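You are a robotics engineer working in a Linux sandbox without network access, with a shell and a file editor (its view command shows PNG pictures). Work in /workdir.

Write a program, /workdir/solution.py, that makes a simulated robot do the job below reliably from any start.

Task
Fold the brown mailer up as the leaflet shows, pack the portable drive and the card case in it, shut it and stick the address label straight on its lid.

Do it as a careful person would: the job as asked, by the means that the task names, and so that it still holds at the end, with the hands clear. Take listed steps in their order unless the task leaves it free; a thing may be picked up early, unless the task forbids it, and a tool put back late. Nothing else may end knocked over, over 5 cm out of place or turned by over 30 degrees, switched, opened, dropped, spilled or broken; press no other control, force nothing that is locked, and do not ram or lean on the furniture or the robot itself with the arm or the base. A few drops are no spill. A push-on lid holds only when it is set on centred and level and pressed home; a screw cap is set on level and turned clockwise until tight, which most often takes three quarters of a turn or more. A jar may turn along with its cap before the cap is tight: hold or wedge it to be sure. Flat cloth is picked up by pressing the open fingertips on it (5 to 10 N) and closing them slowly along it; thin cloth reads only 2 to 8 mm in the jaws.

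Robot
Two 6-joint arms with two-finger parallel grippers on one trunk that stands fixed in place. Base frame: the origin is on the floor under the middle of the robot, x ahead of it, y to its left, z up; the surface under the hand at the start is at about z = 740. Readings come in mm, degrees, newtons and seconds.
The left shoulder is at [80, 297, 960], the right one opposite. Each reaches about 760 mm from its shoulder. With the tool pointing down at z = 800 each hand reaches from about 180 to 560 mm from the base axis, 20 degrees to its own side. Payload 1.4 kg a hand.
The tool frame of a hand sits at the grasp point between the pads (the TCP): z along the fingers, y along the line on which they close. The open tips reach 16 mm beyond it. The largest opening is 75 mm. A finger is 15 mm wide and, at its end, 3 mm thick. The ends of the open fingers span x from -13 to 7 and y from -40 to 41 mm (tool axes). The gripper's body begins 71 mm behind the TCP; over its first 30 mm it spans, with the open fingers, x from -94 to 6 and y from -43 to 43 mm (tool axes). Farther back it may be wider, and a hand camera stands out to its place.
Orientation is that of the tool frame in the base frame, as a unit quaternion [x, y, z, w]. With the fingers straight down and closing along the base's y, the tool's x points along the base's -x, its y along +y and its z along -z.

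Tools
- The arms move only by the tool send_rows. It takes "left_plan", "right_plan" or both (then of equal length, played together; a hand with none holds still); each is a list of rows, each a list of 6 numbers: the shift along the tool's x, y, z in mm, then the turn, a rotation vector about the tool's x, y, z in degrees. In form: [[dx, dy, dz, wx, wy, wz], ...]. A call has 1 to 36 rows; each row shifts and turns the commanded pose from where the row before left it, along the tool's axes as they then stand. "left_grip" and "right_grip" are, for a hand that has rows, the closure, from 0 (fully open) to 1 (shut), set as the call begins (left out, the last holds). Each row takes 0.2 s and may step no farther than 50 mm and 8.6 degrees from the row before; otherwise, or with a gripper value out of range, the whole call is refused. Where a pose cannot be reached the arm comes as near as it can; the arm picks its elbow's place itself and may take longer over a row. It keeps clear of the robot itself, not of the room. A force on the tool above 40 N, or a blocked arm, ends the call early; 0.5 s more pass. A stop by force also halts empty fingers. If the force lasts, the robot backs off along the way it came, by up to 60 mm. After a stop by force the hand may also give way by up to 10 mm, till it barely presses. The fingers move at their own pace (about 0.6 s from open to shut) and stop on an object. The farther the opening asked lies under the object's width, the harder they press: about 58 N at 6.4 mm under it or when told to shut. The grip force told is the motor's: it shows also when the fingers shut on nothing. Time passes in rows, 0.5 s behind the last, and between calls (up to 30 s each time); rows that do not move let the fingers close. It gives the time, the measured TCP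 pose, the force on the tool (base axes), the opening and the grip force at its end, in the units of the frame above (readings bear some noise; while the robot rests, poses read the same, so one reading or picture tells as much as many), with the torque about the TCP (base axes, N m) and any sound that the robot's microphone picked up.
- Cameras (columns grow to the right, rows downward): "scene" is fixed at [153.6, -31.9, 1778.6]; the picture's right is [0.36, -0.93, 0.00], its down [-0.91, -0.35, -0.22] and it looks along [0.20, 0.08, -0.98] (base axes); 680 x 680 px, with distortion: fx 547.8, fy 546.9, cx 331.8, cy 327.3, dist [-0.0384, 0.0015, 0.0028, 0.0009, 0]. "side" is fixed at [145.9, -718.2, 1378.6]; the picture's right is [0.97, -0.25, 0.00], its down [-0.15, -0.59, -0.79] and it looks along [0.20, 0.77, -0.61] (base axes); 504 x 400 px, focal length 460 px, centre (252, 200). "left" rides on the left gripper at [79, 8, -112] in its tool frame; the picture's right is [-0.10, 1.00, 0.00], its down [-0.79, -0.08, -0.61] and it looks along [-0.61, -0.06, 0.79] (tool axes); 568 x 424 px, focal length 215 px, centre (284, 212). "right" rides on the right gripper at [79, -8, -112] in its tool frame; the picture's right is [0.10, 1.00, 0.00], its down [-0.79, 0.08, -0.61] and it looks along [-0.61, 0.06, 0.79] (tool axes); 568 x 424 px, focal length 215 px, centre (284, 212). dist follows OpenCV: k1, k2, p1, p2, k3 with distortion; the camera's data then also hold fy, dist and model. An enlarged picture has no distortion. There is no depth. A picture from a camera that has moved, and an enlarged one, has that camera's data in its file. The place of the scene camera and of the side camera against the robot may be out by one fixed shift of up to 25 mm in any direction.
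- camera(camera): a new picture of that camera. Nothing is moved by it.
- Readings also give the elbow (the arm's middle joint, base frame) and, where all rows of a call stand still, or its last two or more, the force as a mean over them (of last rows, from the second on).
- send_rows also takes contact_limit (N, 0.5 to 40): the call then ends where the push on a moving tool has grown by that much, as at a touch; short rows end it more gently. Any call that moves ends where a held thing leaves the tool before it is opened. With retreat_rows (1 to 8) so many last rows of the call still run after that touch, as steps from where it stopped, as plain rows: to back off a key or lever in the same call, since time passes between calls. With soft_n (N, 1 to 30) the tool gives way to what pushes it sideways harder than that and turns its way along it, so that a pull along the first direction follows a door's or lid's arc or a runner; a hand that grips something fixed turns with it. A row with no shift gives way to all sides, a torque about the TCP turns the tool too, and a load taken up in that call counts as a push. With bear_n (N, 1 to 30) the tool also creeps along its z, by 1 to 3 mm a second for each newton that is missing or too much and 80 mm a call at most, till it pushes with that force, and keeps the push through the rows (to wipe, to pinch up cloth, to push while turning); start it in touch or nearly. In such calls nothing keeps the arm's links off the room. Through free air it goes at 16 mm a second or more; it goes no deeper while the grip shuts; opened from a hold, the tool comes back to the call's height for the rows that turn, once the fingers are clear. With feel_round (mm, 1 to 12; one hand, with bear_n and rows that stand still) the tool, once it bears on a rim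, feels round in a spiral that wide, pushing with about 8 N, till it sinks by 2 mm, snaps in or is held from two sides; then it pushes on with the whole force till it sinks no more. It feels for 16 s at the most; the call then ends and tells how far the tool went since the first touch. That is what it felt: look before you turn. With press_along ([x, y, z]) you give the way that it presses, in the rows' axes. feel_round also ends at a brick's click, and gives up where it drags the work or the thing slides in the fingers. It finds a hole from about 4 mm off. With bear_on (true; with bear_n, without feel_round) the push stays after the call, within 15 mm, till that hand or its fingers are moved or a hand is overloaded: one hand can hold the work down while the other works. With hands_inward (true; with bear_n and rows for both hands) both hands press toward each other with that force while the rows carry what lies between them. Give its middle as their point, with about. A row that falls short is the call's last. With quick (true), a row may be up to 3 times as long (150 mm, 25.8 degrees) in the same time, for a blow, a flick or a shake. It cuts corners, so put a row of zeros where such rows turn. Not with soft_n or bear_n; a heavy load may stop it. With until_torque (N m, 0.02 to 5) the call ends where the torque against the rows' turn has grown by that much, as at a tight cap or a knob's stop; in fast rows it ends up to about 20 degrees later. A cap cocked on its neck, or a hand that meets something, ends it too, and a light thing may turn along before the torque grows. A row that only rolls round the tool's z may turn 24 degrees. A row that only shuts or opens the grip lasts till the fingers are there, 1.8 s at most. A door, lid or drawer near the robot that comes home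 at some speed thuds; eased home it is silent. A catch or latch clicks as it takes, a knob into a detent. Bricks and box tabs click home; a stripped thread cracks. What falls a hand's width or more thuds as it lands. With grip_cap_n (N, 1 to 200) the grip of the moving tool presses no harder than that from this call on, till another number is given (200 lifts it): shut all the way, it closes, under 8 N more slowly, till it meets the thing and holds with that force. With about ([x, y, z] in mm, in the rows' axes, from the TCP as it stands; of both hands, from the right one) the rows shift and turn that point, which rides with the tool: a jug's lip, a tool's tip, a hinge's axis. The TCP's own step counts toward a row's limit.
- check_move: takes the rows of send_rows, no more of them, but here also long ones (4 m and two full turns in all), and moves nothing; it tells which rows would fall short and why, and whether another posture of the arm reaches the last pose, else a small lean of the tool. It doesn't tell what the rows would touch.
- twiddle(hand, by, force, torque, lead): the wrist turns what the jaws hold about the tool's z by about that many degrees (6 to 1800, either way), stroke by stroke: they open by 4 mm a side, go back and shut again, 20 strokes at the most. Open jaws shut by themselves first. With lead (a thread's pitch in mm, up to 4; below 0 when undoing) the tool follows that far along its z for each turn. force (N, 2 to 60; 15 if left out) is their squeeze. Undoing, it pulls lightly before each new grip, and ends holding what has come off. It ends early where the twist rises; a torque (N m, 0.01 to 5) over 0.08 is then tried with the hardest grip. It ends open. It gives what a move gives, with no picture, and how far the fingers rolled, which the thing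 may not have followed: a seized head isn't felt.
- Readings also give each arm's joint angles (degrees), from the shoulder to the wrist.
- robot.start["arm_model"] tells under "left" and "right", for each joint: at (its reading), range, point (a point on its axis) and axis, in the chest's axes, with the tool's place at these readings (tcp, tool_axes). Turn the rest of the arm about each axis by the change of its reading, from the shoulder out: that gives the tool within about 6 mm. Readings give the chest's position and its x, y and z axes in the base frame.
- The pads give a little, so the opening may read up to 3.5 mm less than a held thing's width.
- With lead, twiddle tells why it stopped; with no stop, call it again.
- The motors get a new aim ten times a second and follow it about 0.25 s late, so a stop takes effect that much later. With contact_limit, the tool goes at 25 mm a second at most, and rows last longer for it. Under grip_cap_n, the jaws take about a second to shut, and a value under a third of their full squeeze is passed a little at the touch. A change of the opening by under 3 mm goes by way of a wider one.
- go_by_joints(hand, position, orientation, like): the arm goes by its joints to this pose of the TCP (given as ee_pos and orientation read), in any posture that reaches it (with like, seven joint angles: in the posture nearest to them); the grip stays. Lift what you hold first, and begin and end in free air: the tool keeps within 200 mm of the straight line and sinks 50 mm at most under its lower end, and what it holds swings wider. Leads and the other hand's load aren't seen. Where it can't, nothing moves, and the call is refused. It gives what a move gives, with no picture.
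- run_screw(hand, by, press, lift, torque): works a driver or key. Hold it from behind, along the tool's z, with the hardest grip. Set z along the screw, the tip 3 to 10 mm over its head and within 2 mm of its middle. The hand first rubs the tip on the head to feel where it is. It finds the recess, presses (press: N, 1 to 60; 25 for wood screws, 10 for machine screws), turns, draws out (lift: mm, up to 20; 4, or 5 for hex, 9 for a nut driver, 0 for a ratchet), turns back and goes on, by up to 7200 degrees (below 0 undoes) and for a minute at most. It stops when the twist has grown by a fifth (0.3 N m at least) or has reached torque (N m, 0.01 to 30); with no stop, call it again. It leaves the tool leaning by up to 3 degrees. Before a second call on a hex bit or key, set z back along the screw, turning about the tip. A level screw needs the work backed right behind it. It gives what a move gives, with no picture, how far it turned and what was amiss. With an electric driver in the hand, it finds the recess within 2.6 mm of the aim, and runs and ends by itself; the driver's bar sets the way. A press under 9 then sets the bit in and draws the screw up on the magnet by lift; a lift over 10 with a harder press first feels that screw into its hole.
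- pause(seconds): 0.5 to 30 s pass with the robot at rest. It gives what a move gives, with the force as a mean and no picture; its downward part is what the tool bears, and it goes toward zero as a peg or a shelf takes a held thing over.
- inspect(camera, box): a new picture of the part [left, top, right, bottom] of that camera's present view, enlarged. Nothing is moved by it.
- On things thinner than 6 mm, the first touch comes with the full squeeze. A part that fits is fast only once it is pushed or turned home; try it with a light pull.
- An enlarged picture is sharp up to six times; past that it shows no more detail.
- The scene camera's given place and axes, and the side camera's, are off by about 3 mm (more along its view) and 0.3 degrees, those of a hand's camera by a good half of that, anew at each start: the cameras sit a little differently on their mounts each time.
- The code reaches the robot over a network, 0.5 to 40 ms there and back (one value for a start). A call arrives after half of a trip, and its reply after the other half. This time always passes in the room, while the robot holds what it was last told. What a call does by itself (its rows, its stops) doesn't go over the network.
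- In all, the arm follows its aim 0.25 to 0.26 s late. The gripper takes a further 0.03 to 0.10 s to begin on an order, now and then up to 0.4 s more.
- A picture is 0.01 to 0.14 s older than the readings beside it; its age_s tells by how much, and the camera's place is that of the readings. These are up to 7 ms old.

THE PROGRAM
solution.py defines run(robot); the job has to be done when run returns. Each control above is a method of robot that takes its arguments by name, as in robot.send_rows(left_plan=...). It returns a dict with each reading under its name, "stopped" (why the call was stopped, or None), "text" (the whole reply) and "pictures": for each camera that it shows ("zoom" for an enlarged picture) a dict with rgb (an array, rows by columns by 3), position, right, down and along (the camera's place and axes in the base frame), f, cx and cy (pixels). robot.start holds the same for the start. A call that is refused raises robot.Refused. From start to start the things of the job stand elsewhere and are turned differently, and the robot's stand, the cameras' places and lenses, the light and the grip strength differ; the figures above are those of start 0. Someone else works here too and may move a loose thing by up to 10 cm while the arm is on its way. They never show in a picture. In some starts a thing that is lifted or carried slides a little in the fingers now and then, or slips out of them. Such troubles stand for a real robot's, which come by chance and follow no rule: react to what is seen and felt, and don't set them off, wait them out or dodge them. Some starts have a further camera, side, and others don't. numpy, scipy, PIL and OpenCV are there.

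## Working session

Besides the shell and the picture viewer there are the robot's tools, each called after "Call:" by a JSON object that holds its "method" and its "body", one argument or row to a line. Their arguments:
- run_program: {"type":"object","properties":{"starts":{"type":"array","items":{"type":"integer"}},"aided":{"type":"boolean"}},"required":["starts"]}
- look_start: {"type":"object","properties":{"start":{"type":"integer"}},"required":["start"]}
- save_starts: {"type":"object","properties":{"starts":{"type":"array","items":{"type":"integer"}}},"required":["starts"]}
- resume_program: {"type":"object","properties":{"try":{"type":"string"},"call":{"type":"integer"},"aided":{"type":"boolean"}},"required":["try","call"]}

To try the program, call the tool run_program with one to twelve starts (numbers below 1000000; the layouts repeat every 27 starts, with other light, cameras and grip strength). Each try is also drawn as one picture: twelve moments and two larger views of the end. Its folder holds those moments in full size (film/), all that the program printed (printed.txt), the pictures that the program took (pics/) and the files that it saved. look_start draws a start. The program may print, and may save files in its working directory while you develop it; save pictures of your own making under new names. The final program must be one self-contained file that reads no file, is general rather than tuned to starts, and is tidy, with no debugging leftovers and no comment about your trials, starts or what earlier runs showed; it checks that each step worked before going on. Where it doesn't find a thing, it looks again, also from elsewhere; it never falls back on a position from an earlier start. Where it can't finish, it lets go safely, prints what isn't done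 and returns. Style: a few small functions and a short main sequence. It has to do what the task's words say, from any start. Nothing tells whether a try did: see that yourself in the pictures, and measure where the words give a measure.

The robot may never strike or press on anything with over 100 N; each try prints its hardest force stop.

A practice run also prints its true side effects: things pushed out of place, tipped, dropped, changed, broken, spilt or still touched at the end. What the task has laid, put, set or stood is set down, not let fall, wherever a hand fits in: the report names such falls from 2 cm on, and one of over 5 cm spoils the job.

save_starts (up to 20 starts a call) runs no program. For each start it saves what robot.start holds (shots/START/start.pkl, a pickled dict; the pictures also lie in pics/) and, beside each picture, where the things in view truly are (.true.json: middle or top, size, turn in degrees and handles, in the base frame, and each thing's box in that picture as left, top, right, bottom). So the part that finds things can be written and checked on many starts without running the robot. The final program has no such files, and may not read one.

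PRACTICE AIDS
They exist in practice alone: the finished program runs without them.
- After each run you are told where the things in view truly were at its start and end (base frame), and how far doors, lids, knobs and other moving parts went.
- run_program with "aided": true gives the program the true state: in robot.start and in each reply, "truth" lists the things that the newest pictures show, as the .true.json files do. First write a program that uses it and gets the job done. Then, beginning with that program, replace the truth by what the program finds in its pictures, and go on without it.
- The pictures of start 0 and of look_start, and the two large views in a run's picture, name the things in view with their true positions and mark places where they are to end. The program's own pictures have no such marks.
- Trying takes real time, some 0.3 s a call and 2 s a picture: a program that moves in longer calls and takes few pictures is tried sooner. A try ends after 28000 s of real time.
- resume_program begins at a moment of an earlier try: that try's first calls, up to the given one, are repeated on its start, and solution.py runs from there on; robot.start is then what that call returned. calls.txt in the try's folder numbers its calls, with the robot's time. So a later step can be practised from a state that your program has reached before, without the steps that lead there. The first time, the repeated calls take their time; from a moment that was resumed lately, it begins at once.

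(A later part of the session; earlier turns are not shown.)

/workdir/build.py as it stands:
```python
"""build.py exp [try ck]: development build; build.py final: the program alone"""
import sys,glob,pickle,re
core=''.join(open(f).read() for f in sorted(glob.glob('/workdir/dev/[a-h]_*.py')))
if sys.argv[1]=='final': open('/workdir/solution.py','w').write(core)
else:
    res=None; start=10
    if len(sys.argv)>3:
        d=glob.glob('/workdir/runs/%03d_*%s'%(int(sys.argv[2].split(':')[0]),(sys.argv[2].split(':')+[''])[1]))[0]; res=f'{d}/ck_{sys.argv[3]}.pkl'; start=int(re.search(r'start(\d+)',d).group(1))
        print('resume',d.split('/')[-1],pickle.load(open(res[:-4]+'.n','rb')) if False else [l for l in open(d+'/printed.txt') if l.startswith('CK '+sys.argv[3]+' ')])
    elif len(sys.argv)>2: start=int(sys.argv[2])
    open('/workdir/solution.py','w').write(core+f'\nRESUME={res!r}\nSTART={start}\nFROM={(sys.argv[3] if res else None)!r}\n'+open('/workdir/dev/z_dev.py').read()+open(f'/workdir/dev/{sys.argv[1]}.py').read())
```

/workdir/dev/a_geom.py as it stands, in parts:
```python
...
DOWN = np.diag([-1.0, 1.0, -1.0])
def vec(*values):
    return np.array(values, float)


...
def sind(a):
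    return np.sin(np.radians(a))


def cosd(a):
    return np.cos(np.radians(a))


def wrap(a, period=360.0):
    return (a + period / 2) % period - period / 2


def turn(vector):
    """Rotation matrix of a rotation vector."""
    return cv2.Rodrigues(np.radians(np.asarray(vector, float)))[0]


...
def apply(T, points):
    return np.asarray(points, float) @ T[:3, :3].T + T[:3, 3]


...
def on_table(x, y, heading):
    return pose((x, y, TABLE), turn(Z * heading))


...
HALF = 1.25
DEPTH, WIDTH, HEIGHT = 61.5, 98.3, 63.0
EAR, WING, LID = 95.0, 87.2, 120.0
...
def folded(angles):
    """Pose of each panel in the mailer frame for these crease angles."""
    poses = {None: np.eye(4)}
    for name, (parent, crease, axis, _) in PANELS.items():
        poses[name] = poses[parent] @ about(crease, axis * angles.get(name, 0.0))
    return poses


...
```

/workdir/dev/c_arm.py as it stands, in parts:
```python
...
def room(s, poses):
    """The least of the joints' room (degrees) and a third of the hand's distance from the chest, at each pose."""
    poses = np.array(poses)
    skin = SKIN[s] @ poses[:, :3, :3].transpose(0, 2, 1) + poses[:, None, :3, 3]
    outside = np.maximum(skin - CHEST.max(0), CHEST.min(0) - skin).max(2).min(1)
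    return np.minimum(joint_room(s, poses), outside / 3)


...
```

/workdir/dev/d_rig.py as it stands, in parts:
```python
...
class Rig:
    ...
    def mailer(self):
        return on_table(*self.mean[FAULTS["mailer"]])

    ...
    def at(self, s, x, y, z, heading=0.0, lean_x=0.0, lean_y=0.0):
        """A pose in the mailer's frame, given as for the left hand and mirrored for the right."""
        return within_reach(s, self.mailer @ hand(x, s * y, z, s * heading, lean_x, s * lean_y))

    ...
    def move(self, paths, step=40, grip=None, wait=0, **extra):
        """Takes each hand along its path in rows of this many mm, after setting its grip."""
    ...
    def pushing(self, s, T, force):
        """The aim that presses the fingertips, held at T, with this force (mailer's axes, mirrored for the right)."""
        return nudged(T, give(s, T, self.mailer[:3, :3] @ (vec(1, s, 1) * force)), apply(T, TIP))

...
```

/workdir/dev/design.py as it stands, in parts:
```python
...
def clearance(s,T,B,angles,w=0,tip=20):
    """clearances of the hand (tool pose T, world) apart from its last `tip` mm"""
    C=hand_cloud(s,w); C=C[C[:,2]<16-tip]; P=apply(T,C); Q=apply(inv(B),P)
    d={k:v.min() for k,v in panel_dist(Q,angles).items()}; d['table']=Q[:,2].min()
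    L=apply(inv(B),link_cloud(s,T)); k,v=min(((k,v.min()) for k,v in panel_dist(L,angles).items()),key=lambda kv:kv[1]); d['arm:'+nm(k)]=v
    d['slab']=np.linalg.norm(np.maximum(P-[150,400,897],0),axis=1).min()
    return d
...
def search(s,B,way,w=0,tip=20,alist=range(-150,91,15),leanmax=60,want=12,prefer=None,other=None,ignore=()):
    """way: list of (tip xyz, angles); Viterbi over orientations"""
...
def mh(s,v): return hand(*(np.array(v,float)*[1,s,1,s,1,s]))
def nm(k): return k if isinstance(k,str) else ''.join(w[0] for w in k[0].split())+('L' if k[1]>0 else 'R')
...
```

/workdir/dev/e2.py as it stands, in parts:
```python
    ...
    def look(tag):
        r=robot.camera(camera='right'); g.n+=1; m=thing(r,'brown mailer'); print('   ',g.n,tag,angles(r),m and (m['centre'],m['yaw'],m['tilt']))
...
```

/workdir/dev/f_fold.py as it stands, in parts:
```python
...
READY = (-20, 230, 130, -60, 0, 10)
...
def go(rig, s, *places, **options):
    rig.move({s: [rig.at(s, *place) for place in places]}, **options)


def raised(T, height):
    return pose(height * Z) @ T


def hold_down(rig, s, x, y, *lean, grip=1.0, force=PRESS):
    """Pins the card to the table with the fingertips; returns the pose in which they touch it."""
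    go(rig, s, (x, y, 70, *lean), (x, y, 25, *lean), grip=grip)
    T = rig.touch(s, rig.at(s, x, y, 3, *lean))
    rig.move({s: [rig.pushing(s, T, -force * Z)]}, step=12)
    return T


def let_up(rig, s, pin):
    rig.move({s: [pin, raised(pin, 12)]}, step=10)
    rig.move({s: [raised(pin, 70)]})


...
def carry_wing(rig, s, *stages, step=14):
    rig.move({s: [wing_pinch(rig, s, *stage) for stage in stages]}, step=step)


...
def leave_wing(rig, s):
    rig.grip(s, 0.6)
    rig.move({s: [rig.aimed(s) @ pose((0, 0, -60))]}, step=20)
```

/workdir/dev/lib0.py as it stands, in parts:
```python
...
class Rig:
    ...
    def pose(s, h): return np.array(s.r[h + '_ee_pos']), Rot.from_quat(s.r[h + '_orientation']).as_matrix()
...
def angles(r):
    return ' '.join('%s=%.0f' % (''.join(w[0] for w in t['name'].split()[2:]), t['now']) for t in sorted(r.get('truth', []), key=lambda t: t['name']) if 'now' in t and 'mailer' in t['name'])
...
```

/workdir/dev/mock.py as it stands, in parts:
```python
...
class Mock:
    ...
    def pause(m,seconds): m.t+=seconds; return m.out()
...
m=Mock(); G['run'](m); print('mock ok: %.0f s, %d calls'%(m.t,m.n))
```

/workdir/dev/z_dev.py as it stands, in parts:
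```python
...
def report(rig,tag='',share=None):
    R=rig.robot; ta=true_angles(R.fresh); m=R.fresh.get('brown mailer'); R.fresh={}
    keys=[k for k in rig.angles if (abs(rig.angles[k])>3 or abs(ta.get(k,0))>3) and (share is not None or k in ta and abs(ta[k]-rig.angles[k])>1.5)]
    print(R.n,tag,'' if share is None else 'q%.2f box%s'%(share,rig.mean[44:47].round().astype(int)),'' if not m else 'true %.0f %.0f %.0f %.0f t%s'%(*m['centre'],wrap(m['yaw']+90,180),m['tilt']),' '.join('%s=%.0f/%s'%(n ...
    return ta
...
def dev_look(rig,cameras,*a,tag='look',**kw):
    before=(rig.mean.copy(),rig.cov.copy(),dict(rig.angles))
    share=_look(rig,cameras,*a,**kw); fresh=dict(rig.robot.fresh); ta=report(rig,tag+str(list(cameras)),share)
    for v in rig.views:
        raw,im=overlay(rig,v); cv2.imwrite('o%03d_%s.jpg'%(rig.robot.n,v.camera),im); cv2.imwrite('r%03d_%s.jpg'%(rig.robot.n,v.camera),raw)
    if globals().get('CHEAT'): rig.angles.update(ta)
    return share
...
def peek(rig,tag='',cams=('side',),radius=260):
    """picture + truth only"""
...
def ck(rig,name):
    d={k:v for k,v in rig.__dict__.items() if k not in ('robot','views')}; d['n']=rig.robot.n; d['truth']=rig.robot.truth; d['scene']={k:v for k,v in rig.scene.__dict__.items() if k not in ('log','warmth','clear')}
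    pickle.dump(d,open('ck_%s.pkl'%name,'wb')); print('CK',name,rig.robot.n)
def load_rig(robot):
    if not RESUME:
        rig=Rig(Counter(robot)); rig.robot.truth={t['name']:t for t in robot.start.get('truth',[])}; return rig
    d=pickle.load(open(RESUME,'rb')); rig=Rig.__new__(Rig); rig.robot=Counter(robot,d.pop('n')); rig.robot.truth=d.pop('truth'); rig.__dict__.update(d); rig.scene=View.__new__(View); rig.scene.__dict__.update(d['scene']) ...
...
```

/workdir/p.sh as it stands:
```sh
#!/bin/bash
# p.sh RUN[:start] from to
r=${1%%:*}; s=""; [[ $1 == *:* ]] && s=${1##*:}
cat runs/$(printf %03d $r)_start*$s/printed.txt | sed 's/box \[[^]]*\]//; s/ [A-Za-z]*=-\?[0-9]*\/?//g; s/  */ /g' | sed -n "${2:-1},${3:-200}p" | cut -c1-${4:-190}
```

```bash
cd /workdir; cat > t.py <<'E'
exec(open('/workdir/dev/design.py').read())
for B in (on_table(400,-20,0),):
    s=1; A={'back':89,'lid':5,'front':88,('wing',1):5}
    for name,sg in (('back ear',1),('front ear',-1)):
        print(name); way=[]
        for e,h in ((-18,24),(0,24),(30,24),(60,24),(85,22),(110,19),(135,16)):
            ang={**A,(name,s):e}
            if sg<0: ang['back ear',s]=78
            way.append((apply(folded(ang)[name,s],(sg*(DEPTH+h),EAR+46,HALF-4)),ang))
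        search(s,B,way,tip=30,want=18,alist=range(-120,76,15),ignore=[(name,s)])
        search(s,B,way,tip=30,want=18,alist=(45,60),ignore=[(name,s)])
        search(s,B,way,tip=30,want=18,alist=(-120,-105,-90,-75),ignore=[(name,s)])
E
python3 t.py
```

```text
back ear
[ 80 138  25  30 -20  40] room 52 [ -7  44 109  -2  36 -46] beL 8 wL 27 oL 37
[ 66 141  25  30 -20  40] room 52 [ -6  42 113  -4  36 -46] beL 8 wL 25 iL 37
[ 42 137  26  30 -20  40] room 52 [ -7  39 120  -8  36 -47] beL 9 wL 27 iL 37
[ 24 121  26  30 -20  40] room 50 [-10  37 125 -12  34 -50] beL 12 wL 22 oL 37
[ 16 103  24  30 -30  40] room 39 [-15  36 136 -35  28 -56] beL 15 wL 21 feL 32
[ 17  83  21  30 -40  40] room 32 [-20  40 142 -56  21 -61] feL 12 wL 18 beL 20
[ 26  65  18   0 -50  20] room 38 [-37  35 137 -45 -12 -31] table 10 beL 13 front 14
[ 80 138  25  60 -30  30] room 41 [ -9  39 123 -19  23 -77] beL 9 wL 22 table 36
[ 66 141  25  60 -30  30] room 41 [ -9  37 127 -21  23 -77] beL 8 wL 25 iL 34
[ 42 137  26  60 -30  20] room 39 [-15  30 132 -17  11 -79] beL 7 wL 17 iL 41
[ 24 121  26  60 -30  20] room 36 [-19  29 135 -19   9 -82] beL 9 feL 24 wL 25
[ 16 103  24  60 -30  20] room 33 [-22  29 136 -20   7 -85] beL 9 feL 13 wL 23
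[ 17  83  21  60 -30  20] room 31 [-26  31 134 -20   5 -87] feL 2 beL 10 wL 12
[ 26  65  18  60 -40 -10] room 23 [-43  35 120   0 -34 -95] front 1 beL 7 feL 10
[  80  138   25 -120  -30   50] room 29 [-14  39 136 -44  37  89] beL 11 wL 19 feL 23
[  66  141   25 -120  -20   50] room 25 [-12  35 131 -24  42  93] beL 8 wL 19 iL 32
[  42  137   26 -120  -10   50] room 21 [-12  33 127  -6  46  97] beL 10 wL 19 tL 35
[  24  121   26 -120  -10   50] room 25 [-15  31 131 -11  44  93] beL 13 wL 23 oL 35
[  16  103   24 -120  -10   50] room 29 [-19  31 133 -16  42  89] beL 15 wL 22 feL 27
[  17   83   21 -120  -10   50] room 33 [-22  33 131 -18  40  85] wL 10 beL 15 feL 17
[  26   65   18 -105  -20   50] room 41 [-27  35 134 -35  32  65] feL 8 wL 12 front 14
front ear
[-80 138  25 -90 -10  20] room 37 [-35  16 138   5  10  53] feL 3 front 24 table 51
[-66 141  25 -90 -10  20] room 39 [-33  18 136   7  11  55] feL 3 front 24 oL 52
[-43 137  26 -90 -10  20] room 45 [-32  21 130   9  12  56] feL 3 front 19 arm:flap 39
[-25 121  27 -90 -10  30] room 45 [-27  23 130   3  21  58] feL 5 front 25 arm:flap 31
[-17 103  25 -90 -10  40] room 44 [-25  26 131  -6  31  57] feL 4 beL 21 front 28
[-18  83  22 -90 -10  40] room 45 [-28  28 130  -8  29  54] feL -1 beL 17 front 21
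[-27  65  18 -75 -10  50] room 42 [-26  31 133 -21  38  36] feL 1 front 10 iL 16
[-80 138  25  45 -10  10] room 40 [-25  20 135  12   5 -70] feL 3 front 40 arm:wL 50
[-66 141  25  45 -10  10] room 43 [-23  21 132  14   5 -69] feL 3 front 39 arm:wL 42
[-43 137  26  45 -10  10] room 49 [-22  25 126  16   5 -68] feL 3 arm:wL 31 wL 37
[-25 121  27  45 -20  20] room 40 [-20  24 135  -5  11 -68] feL 8 wL 37 beL 39
[-17 103  25  45 -30  30] room 31 [-20  29 144 -32  16 -71] feL 10 beL 27 front 31
[-18  83  22  45 -40  40] room 22 [-22  42 150 -66  19 -77] feL 7 front 16 beL 20
[-27  65  18  45 -20  40] room 38 [-21  36 137 -29  28 -76] feL 4 front 8 beL 8
[-80 138  25 -90 -10  20] room 37 [-35  16 138   5  10  53] feL 3 front 24 table 51
[-66 141  25 -90 -10  20] room 39 [-33  18 136   7  11  55] feL 3 front 24 oL 52
[-43 137  26 -90 -10  20] room 45 [-32  21 130   9  12  56] feL 3 front 19 arm:flap 39
[-25 121  27 -90 -10  30] room 45 [-27  23 130   3  21  58] feL 5 front 25 arm:flap 31
[-17 103  25 -90 -10  40] room 44 [-25  26 131  -6  31  57] feL 4 beL 21 front 28
[-18  83  22 -90 -10  40] room 45 [-28  28 130  -8  29  54] feL -1 beL 17 front 21
[-27  65  18 -75 -10  50] room 42 [-26  31 133 -21  38  36] feL 1 front 10 iL 16
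```

```bash
cd /workdir; cat > t.py <<'E'
exec(open('/workdir/dev/design.py').read())
s=1
for name,sg in (('back ear',1),('front ear',-1)):
  print(name)
  for e,h in ((-18,24),(0,24),(45,24),(85,22),(110,19),(135,16)):
    out=[]
    for a,lx,ly in product((-120,-110,-100,-90,-80),(-20,-15,-10,-5,0),(30,40,46,52,56)):
        w=99
        for B,A in ((on_table(400,-55,0),{'back':90,'lid':6,'front':88,('wing',1):10}),(on_table(400,80,0),{'back':86,'lid':3,'front':88})):
            ang={**A,(name,s):e}
            if sg<0: ang['back ear',s]=78
            p=apply(folded(ang)[name,s],(sg*(DEPTH+h),EAR+46,HALF-4)); T=B@mh(s,(*p,a,lx,ly))
            d=clearance(s,T,B,ang,0,30); d[name,s]+=12; d['table']-=8; d['room']=room(s,[T])[0]*1.5
            k=min(d,key=d.get)
            if d[k]<w: w,kk=d[k],k
        out.append((round(w),nm(kk),a,lx,ly))
    print(e,sorted(out,reverse=True)[:5])
E
python3 t.py
```

```text
back ear
-18 [(4, 'wL', -120, -20, 52), (4, 'room', -120, -20, 56), (3, 'wL', -110, -20, 56), (2, 'wL', -90, -5, 56), (2, 'wL', -100, -5, 56)]
0 [(14, 'wL', -110, -20, 56), (11, 'room', -110, -15, 56), (6, 'wL', -110, -20, 52), (6, 'table', -100, -20, 56), (6, 'room', -120, -20, 46)]
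45 [(22, 'room', -110, -20, 52), (21, 'wL', -110, -20, 46), (17, 'wL', -100, -20, 52), (17, 'room', -110, -15, 52), (16, 'wL', -110, -20, 40)]
85 [(19, 'wL', -100, -20, 40), (19, 'wL', -110, -15, 52), (18, 'feL', -110, -20, 40), (17, 'wL', -110, -15, 46), (17, 'feL', -120, -20, 40)]
110 [(12, 'wL', -120, -10, 56), (11, 'wL', -100, -15, 52), (11, 'feL', -110, -15, 52), (11, 'feL', -110, -20, 30), (10, 'wL', -110, -15, 46)]
135 [(9, 'table', -100, -20, 52), (7, 'wL', -90, -20, 46), (7, 'wL', -100, -20, 46), (7, 'wL', -110, -20, 40), (7, 'front', -120, -20, 30)]
front ear
-18 [(20, 'feL', -80, -15, 46), (20, 'feL', -80, -15, 40), (20, 'feL', -80, -20, 46), (20, 'feL', -80, -20, 40), (20, 'feL', -90, -10, 46)]
0 [(22, 'feL', -80, -20, 46), (22, 'feL', -100, -20, 46), (21, 'feL', -80, -15, 46), (21, 'feL', -80, -20, 40), (21, 'feL', -90, -5, 46)]
45 [(27, 'feL', -90, -20, 46), (26, 'table', -80, -20, 46), (26, 'feL', -80, -15, 46), (26, 'feL', -90, -15, 46), (26, 'feL', -100, -15, 46)]
85 [(22, 'front', -110, -10, 52), (20, 'feL', -110, -5, 46), (20, 'beL', -90, -5, 46), (19, 'table', -100, 0, 52), (19, 'table', -100, -5, 52)]
110 [(15, 'feL', -80, -10, 46), (14, 'beL', -100, -5, 52), (13, 'table', -90, -5, 52), (13, 'table', -90, -10, 52), (13, 'feL', -100, -10, 52)]
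135 [(11, 'feL', -90, -5, 46), (10, 'front', -100, -5, 40), (9, 'front', -100, -5, 52), (9, 'front', -100, -5, 46), (8, 'front', -80, -10, 46)]
```

```bash
cd /workdir; cat > t.py <<'E'
exec(open('/workdir/dev/design.py').read())
s=1
for name,sg in (('back ear',1),):
  print(name)
  for e,h in ((-18,22),(0,22),(45,22),(85,22),(110,20),(135,18)):
    out=[]
    for a,lx,ly in product((-15,0,15,30,45,60),(-50,-45,-40,-30,-20,-10),(10,20,30,40,46)):
        w=99
        for B,A in ((on_table(400,-55,0),{'back':90,'lid':6,'front':28,('wing',1):10}),(on_table(385,80,0),{'back':86,'lid':3,'front':28})):
            ang={**A,(name,s):e}
            p=apply(folded(ang)[name,s],(sg*(DEPTH+h),EAR+46,HALF-4)); T=B@mh(s,(*p,a,lx,ly))
            d=clearance(s,T,B,ang,0,30); d[name,s]+=15; d['table']-=4; d['room']=room(s,[T])[0]*1.5
            k=min(d,key=d.get)
            if d[k]<w: w,kk=d[k],k
        out.append((round(w),nm(kk),a,lx,ly))
    print(e,sorted(out,reverse=True)[:7])
E
python3 t.py
```

```text
back ear
-18 [(24, 'table', 60, -45, 30), (24, 'table', 45, -40, 40), (24, 'beL', 30, -30, 46), (24, 'beL', 15, -30, 46), (24, 'beL', 0, -30, 46), (23, 'wL', 60, -40, 30), (23, 'wL', 30, -40, 40)]
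0 [(24, 'beL', 60, -45, 30), (24, 'beL', 45, -40, 40), (24, 'beL', 45, -45, 30), (24, 'beL', 30, -40, 40), (24, 'beL', 15, -40, 40), (23, 'wL', 60, -50, 20), (23, 'beL', 60, -40, 30)]
45 [(26, 'beL', 30, -20, 46), (25, 'beL', 30, -30, 46), (25, 'beL', 15, -20, 46), (25, 'beL', 15, -30, 46), (25, 'beL', 0, -30, 46), (24, 'beL', 45, -20, 40), (24, 'beL', 45, -30, 40)]
85 [(27, 'beL', 60, -40, 30), (27, 'beL', 45, -40, 30), (27, 'beL', 45, -45, 30), (26, 'wL', 45, -30, 40), (26, 'wL', 30, -30, 46), (26, 'table', 30, -40, 40), (25, 'table', 45, -40, 40)]
110 [(27, 'feL', 60, -45, 20), (26, 'table', 60, -40, 30), (25, 'beL', 60, -45, 10), (24, 'feL', 45, -45, 30), (24, 'feL', 45, -50, 20), (23, 'wL', 45, -50, 10), (23, 'table', 45, -40, 40)]
135 [(22, 'feL', 60, -50, 20), (21, 'wL', 60, -50, 10), (20, 'wL', 60, -45, 30), (17, 'feL', 60, -50, 30), (15, 'wL', 60, -45, 20), (15, 'wL', 45, -45, 40), (15, 'wL', 45, -50, 10)]
```

```bash
cd /workdir; cat >> dev/f_fold.py <<'E'


def dwell(rig, seconds):
    """A fold that is held sets further."""
    rig.reply = rig.robot.pause(seconds=seconds)


def pin_side(rig, s):
    return hold_down(rig, s, 0, 185, -90, 0, 36, grip=0)


BACK_WAY = ((0, 15, 34, 15), (0, 30, 32, 8), (0, 45, 28, -2), (0, 60, 22, -15), (0, 75, 12, -27), (0, 90, 0, -37),
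            (0, 105, -10, -38), (0, 120, -15, -38), (0, 135, -22, -38), (0, 150, -30, -40), (0, 160, -30, -34))


def set_back(rig, s):
    carry_wing(rig, s, (0, 65, 5, -22), (0, 85, 0, -35), *BACK_WAY[6:])
    dwell(rig, 30)
    carry_wing(rig, s, *BACK_WAY[-2:5:-1], (0, 95, 0, -38), step=20)
    leave_wing(rig, s)


def set_front(rig, s):
    """Pushes the front wall over as far as it goes and holds it there."""
    def finger(angle, force):
        lean = np.clip(angle - 100, -25, -12)
        face = max(lean + 98, angle)
        outward = vec(-sind(angle), 0, -cosd(angle))
        tip = vec(-DEPTH - 62 * cosd(angle), -75, 62 * sind(angle) + HALF) + 13 * vec(cosd(face), 0, -sind(face))
        return rig.pushing(s, rig.at(s, *(tip + 3.5 * outward), -90, lean, 33), -force * outward - 2 * Z * (force > 4))

    go(rig, s, (-140, -75, 90, -90, -20, 33), (-135, -75, 13, -90, -25, 33), grip=1)
    way = ((25, 0), (45, 4), (60, 5), (75, 5), (90, 5), (110, 6), (130, 7), (148, 10))
    rig.move({s: [finger(*stage) for stage in way]}, step=8)
    dwell(rig, 30)
    rig.move({s: [finger(*stage) for stage in ((130, 4), (110, 2), (85, 0))]}, step=12)
    go(rig, s, (-90, -75, 55, -90, -20, 33), (-90, 0, 130, -90, -15, 20))


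def turn_ear(rig, s, name, most):
    """Pushes an ear in beyond square with a fingertip, low down, and holds it there."""
    way = 1 if name == "back ear" else -1

    def finger(angle):
        T = folded({**rig.angles, (name, s): angle})[name, s]
        late = np.clip((angle - 90) / 45, 0, 1)
        lean = vec(48, -42, 33) + late * vec(7, -5, -11) if way > 0 else vec(-90, -12, 46) + late * vec(0, 6, 0)
        tip = apply(T, (way * (DEPTH + 24 - 7 * late), s * (EAR + 46), -3)) * (1, s, 1)
        return rig.pushing(s, rig.at(s, *tip, *lean), T[:3, 2] * (1, s, 1) * 1.5 * (angle > 10))

    outward = pose(rig.mailer[:3, 1] * 45 * s)
    start = min(rig.angles[name, s] - 22, 50)
    rig.move({s: [raised(outward @ finger(start), 90), raised(outward @ finger(start), 15), finger(start)]}, grip=1)
    rig.move({s: [finger(angle) for angle in np.linspace(start, most, 8)[1:]]}, step=8)
    dwell(rig, 15)
    rig.move({s: [finger(110), finger(85), finger(60), raised(outward @ finger(60), 90)]}, step=15)


def lift_side(rig, s):
    """Pinches the curled end of a side flap and stands the flap up, so that it stays aslant."""
    def pinch(outer, rolled):
        T = folded({("outer", s): outer, ("top", s): rolled / 2, ("inner", s): rolled / 2})["inner", s]
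        return rig.mailer @ T @ pose((0, 218 * s, HALF), turn(Z * 20 * s) @ turn(-X * 90 * s) @ DOWN)

    T = pinch(0, 36) @ pose((0, 4 * s, 0))
    beside = pose(rig.mailer[:3, 1] * 35 * s) @ T
    rig.move({s: [raised(beside, 50), beside]}, grip=0.6)
    rig.move({s: [T]}, step=10)
    rig.move({s: [pinch(5, 33)]}, grip=1, grip_cap_n=15, wait=6)
    way = ((20, 33), (45, 25), (65, 18), (85, 12), (97, 10), (70, 20), (48, 25))
    rig.move({s: [pinch(*stage) for stage in way]}, step=12)
    leave_wing(rig, s)
E
cat > dev/y1.py <<'E'
def see(rig,s,tag,**guess):
    g={{'fe':('front ear',s),'be':('back ear',s),'wing':('wing',s),'outer':('outer',s),'inner':('inner',s),'top':('top',s)}.get(k,k):v for k,v in guess.items()}
    rig.look([s,'scene'],moved=4,bent=list(g),guesses=(g,{}),tag=tag); ck(rig,tag)
def run(robot):
    rig=load_rig(robot); s=1
    pin=pin_side(rig,-s); set_back(rig,s); go(rig,s,READY); see(rig,s,'back',back=88,lid=4,wing=2)
    turn_ear(rig,s,'back ear',135); see(rig,s,'be1',be=78,back=88)
    let_up(rig,-s,pin); s=-1; go(rig,s,READY); pin=pin_side(rig,-s)
    turn_ear(rig,s,'back ear',135); see(rig,s,'be2',be=78,back=88)
    go(rig,s,READY); set_front(rig,s); see(rig,s,'front',front=87)
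    turn_ear(rig,s,'front ear',135); see(rig,s,'fe2',fe=78,front=87)
    let_up(rig,-s,pin); s=1; go(rig,s,READY); pin=pin_side(rig,-s)
    turn_ear(rig,s,'front ear',135); see(rig,s,'fe1',fe=78,front=87)
    let_up(rig,-s,pin); peek(rig,'end',['sidez']); ck(rig,'ears')
E
python3 - <<'E'
s=open('/workdir/dev/z_dev.py').read()
s=s.replace("print(R.n,tag,'' if share is None else 'q%.2f box%s'%(share,rig.mean[44:47].round().astype(int)),'' if not m else 'true %.0f %.0f %.0f %.0f t%s'%(*m['centre'],wrap(m['yaw']+90,180),m['tilt']),","print(R.n,tag,'' if share is None else 'q%.2f'%share,'' if not m else 'box %.0f %.0f %.0f err %.0f %.0f %.0f%s'%(*rig.mean[44:47],*(rig.mean[44:46]-m['centre'][:2]),wrap(rig.mean[46]-m['yaw']-90,180),' TILT%s'%m['tilt'] if m['tilt']>0 else ''),")
s=s.replace("'%s=%.0f/%s'%(nm(k),rig.angles[k],'%.0f'%ta[k] if k in ta else '?')","('%s=%.0f'%(nm(k),ta[k]) if k in ta and (share is None or abs(ta[k]-rig.angles[k])<2.5) else '%s=%.0f/%s'%(nm(k),rig.angles[k],'%.0f'%ta[k] if k in ta else '?'))")
s=s.replace("report(rig,tag+str(list(cameras)),share)","report(rig,tag,share)")
open('/workdir/dev/z_dev.py','w').write(s)
E
sed -i 's/^cat runs.*/cat runs\/$(printf %03d $r)_start*$s\/printed.txt | grep -v "^CK" | sed -n "${2:-1},${3:-200}p" | cut -c1-${4:-190}/' p.sh
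python3 build.py y1 42 relaxed; python3 dev/mock.py
```

```text
resume 042_start10 ['CK relaxed 79\n']
CK back 88
CK be1 92
CK be2 102
CK front 108
CK fe2 112
CK fe1 122
CK ears 124
mock ok: 221 s, 39 calls
```

Call:
{"method": "resume_program", "body": {
  "try": "042_start10",
  "call": 79,
  "aided": true
}}

```text
start 10: the program ran to its end; ended at 350 s after 70 calls; force stops 0; side effects: none; picture: runs/058_start10/film.png
truly, at the start (base frame, mm): brown mailer middle [397.0, -44.0, 741.0], turned -90.0 degrees; portable drive middle [362.0, 283.0, 749.0], turned -15.0 degrees; brown mailer inside top [401.0, -44.0, 743.0], turned -90.0 degrees; card case middle [584.0, 210.0, 748.0], turned 147.0 degrees; address label middle [527.0, -394.0, 815.0], turned -88.0 degrees; brown mailer right front ear middle [304.0, -166.0, 741.0], turned to -0.0 degrees (shut 90.0, open 0.0); brown mailer front wall middle [304.0, -44.0, 741.0], turned to 0.0 degrees (shut 90.0, open 0.0); brown mailer right outer wall middle [396.0, -174.0, 741.0], turned to 0.0 degrees (shut 90.0, open 0.0); brown mailer right wall top middle [396.0, -209.0, 741.0], turned to 0.0 degrees (shut 90.0, open 0.0); brown mailer right inner wall middle [395.0, -243.0, 741.0], turned to 0.0 degrees (shut 90.0, open 0.0); brown mailer right back ear middle [488.0, -167.0, 741.0], turned to 0.0 degrees (shut 90.0, open 0.0); brown mailer back wall middle [490.0, -45.0, 741.0], turned to -0.0 degrees (shut 90.0, open 0.0); brown mailer left front ear middle [306.0, 79.0, 741.0], turned to -0.0 degrees (shut 90.0, open 0.0); brown mailer left outer wall middle [397.0, 86.0, 741.0], turned to 0.0 degrees (shut 90.0, open 0.0); brown mailer left wall top middle [397.0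, 121.0, 741.0], turned to 0.0 degrees (shut 90.0, open 0.0); brown mailer right lid wing middle [581.0, -156.0, 741.0], turned to 0.0 degrees (shut 90.0, open 0.0)
truly, at the end (base frame, mm): brown mailer middle [410.0, -59.0, 742.0], turned -94.0 degrees; portable drive middle [362.0, 283.0, 749.0], turned -15.0 degrees; brown mailer inside top [414.0, -59.0, 743.0], turned -94.0 degrees; card case middle [584.0, 210.0, 748.0], turned 147.0 degrees; address label middle [527.0, -394.0, 815.0], turned -88.0 degrees; brown mailer right inner wall middle [398.0, -258.0, 741.0], turned to 0.4 degrees (shut 90.0, open 0.0); brown mailer right wall top middle [400.0, -223.0, 742.0], turned to -0.4 degrees (shut 90.0, open 0.0); brown mailer right outer wall middle [402.0, -189.0, 742.0], turned to 0.0 degrees (shut 90.0, open 0.0); brown mailer right front ear middle [364.0, -156.0, 776.0], turned to 79.9 degrees (shut 90.0, open 0.0); brown mailer right back ear middle [444.0, -161.0, 776.0], turned to 80.0 degrees (shut 90.0, open 0.0); brown mailer left lid wing middle [491.0, 47.0, 864.0], turned to 3.1 degrees (shut 90.0, open 0.0); brown mailer right lid wing middle [479.0, -174.0, 864.0], turned to 0.1 degrees (shut 90.0, open 0.0); brown mailer left front ear middle [377.0, 42.0, 776.0], turned to 82.7 degrees (shut 90.0, open 0.0); brown mailer left wall top middle [420.0, 106.0, 742.0], turned to -0.6 degrees (shut 90.0, open 0.0); brown mailer left inner wall middle [422.0, 140.0, 742.0], turned to 0.5 degrees (shut 90.0, open 0.0); brown mailer left back ear middle [456.0, 37.0, 776.0], turned to 81.7 degrees (shut 90.0, open 0.0)
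truly, parts that move: brown mailer right front ear turns from 90 (shut) to 0 (open) degrees: -0 at the start, -22.8 to 134.3 on the way, 79.9 at the end; brown mailer front wall turns from 90 (shut) to 0 (open) degrees: 0 at the start, 0 to 146.1 on the way, 81.7 at the end; brown mailer right outer wall turns from 90 (shut) to 0 (open) degrees: 0 at the start, -2.3 to 0.9 on the way, 0 at the end; brown mailer right wall top turns from 90 (shut) to 0 (open) degrees: 0 at the start, -0.6 to 0.7 on the way, -0.4 at the end; brown mailer right inner wall turns from 90 (shut) to 0 (open) degrees: 0 at the start, 0 to 1.2 on the way, 0.4 at the end; brown mailer right back ear turns from 90 (shut) to 0 (open) degrees: 0 at the start, -17.2 to 135.3 on the way, 80 at the end; brown mailer back wall turns from 90 (shut) to 0 (open) degrees: -0 at the start, -0.1 to 98.8 on the way, 79.6 at the end; brown mailer left front ear turns from 90 (shut) to 0 (open) degrees: -0 at the start, -22.8 to 138.8 on the way, 82.7 at the end
95 back q0.91 box 405 -59 -4 err -1 0 0 front=25/? back=86/? lid=8/? wL=3 beR=-2/-6
CK back 95
101 be1 q0.88 box 404 -59 -4 err -2 -0 0 front=25/? back=82/? lid=8/? beL=82 wL=3 beR=-2/-6
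CK be1 101
116 be2 q0.86 box 404 -59 -4 err -3 -0 0 front=25/? back=80/? lid=8/? beL=82 wL=3 beR=84/80
CK be2 116
124 front q0.85 box 408 -59 -3 err -1 0 -0 front=87 back=80/? lid=7 feL=-0/-10 beL=82 wL=3 feR=0/-10 beR=84/80
CK front 124
130 fe2 q0.75 box 407 -59 -3 err -2 -0 -0 front=82/? back=80/? lid=8/? feL=-0/-10 beL=82 feR=80 beR=84/80
CK fe2 130
146 fe1 q0.79 box 408 -60 -3 err -2 -1 1 front=82/? back=80/? lid=7/? feL=77/83 beL=82 wL=3 feR=80 beR=84/80
CK fe1 146
149 end  box 408 -60 -3 err -2 -1 1 feL=83 beR=80
CK ears 149
```

```bash
cd /workdir; ls; ls dev; wc -l dev/*.py
```

```text
build.py
cal.pkl
dev
geo.py
m.png
m2.png
mont.py
p.sh
pics
rect.py
runs
shots
show.py
solution.py
start0
t.py
tab.py
v.py
a_geom.py
b_see.py
c_arm.py
d_rig.py
design.py
e1.py
e2.py
e3.py
e3b.py
e4.py
e5.py
e6.py
f_fold.py
lib0.py
mock.py
util.py
x1.py
x2.py
x3.py
x4.py
x5.py
x6.py
x7.py
x8.py
x9.py
y1.py
z_dev.py
  167 dev/a_geom.py
  109 dev/b_see.py
  125 dev/c_arm.py
  149 dev/d_rig.py
   93 dev/design.py
   11 dev/e1.py
   22 dev/e2.py
   34 dev/e3.py
   15 dev/e3b.py
   23 dev/e4.py
   21 dev/e5.py
   23 dev/e6.py
  139 dev/f_fold.py
   70 dev/lib0.py
   41 dev/mock.py
   34 dev/util.py
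   21 dev/x1.py
   23 dev/x2.py
   23 dev/x3.py
   15 dev/x4.py
   35 dev/x5.py
   52 dev/x6.py
   34 dev/x7.py
   16 dev/x8.py
    8 dev/x9.py
   14 dev/y1.py
   82 dev/z_dev.py
 1399 total
```

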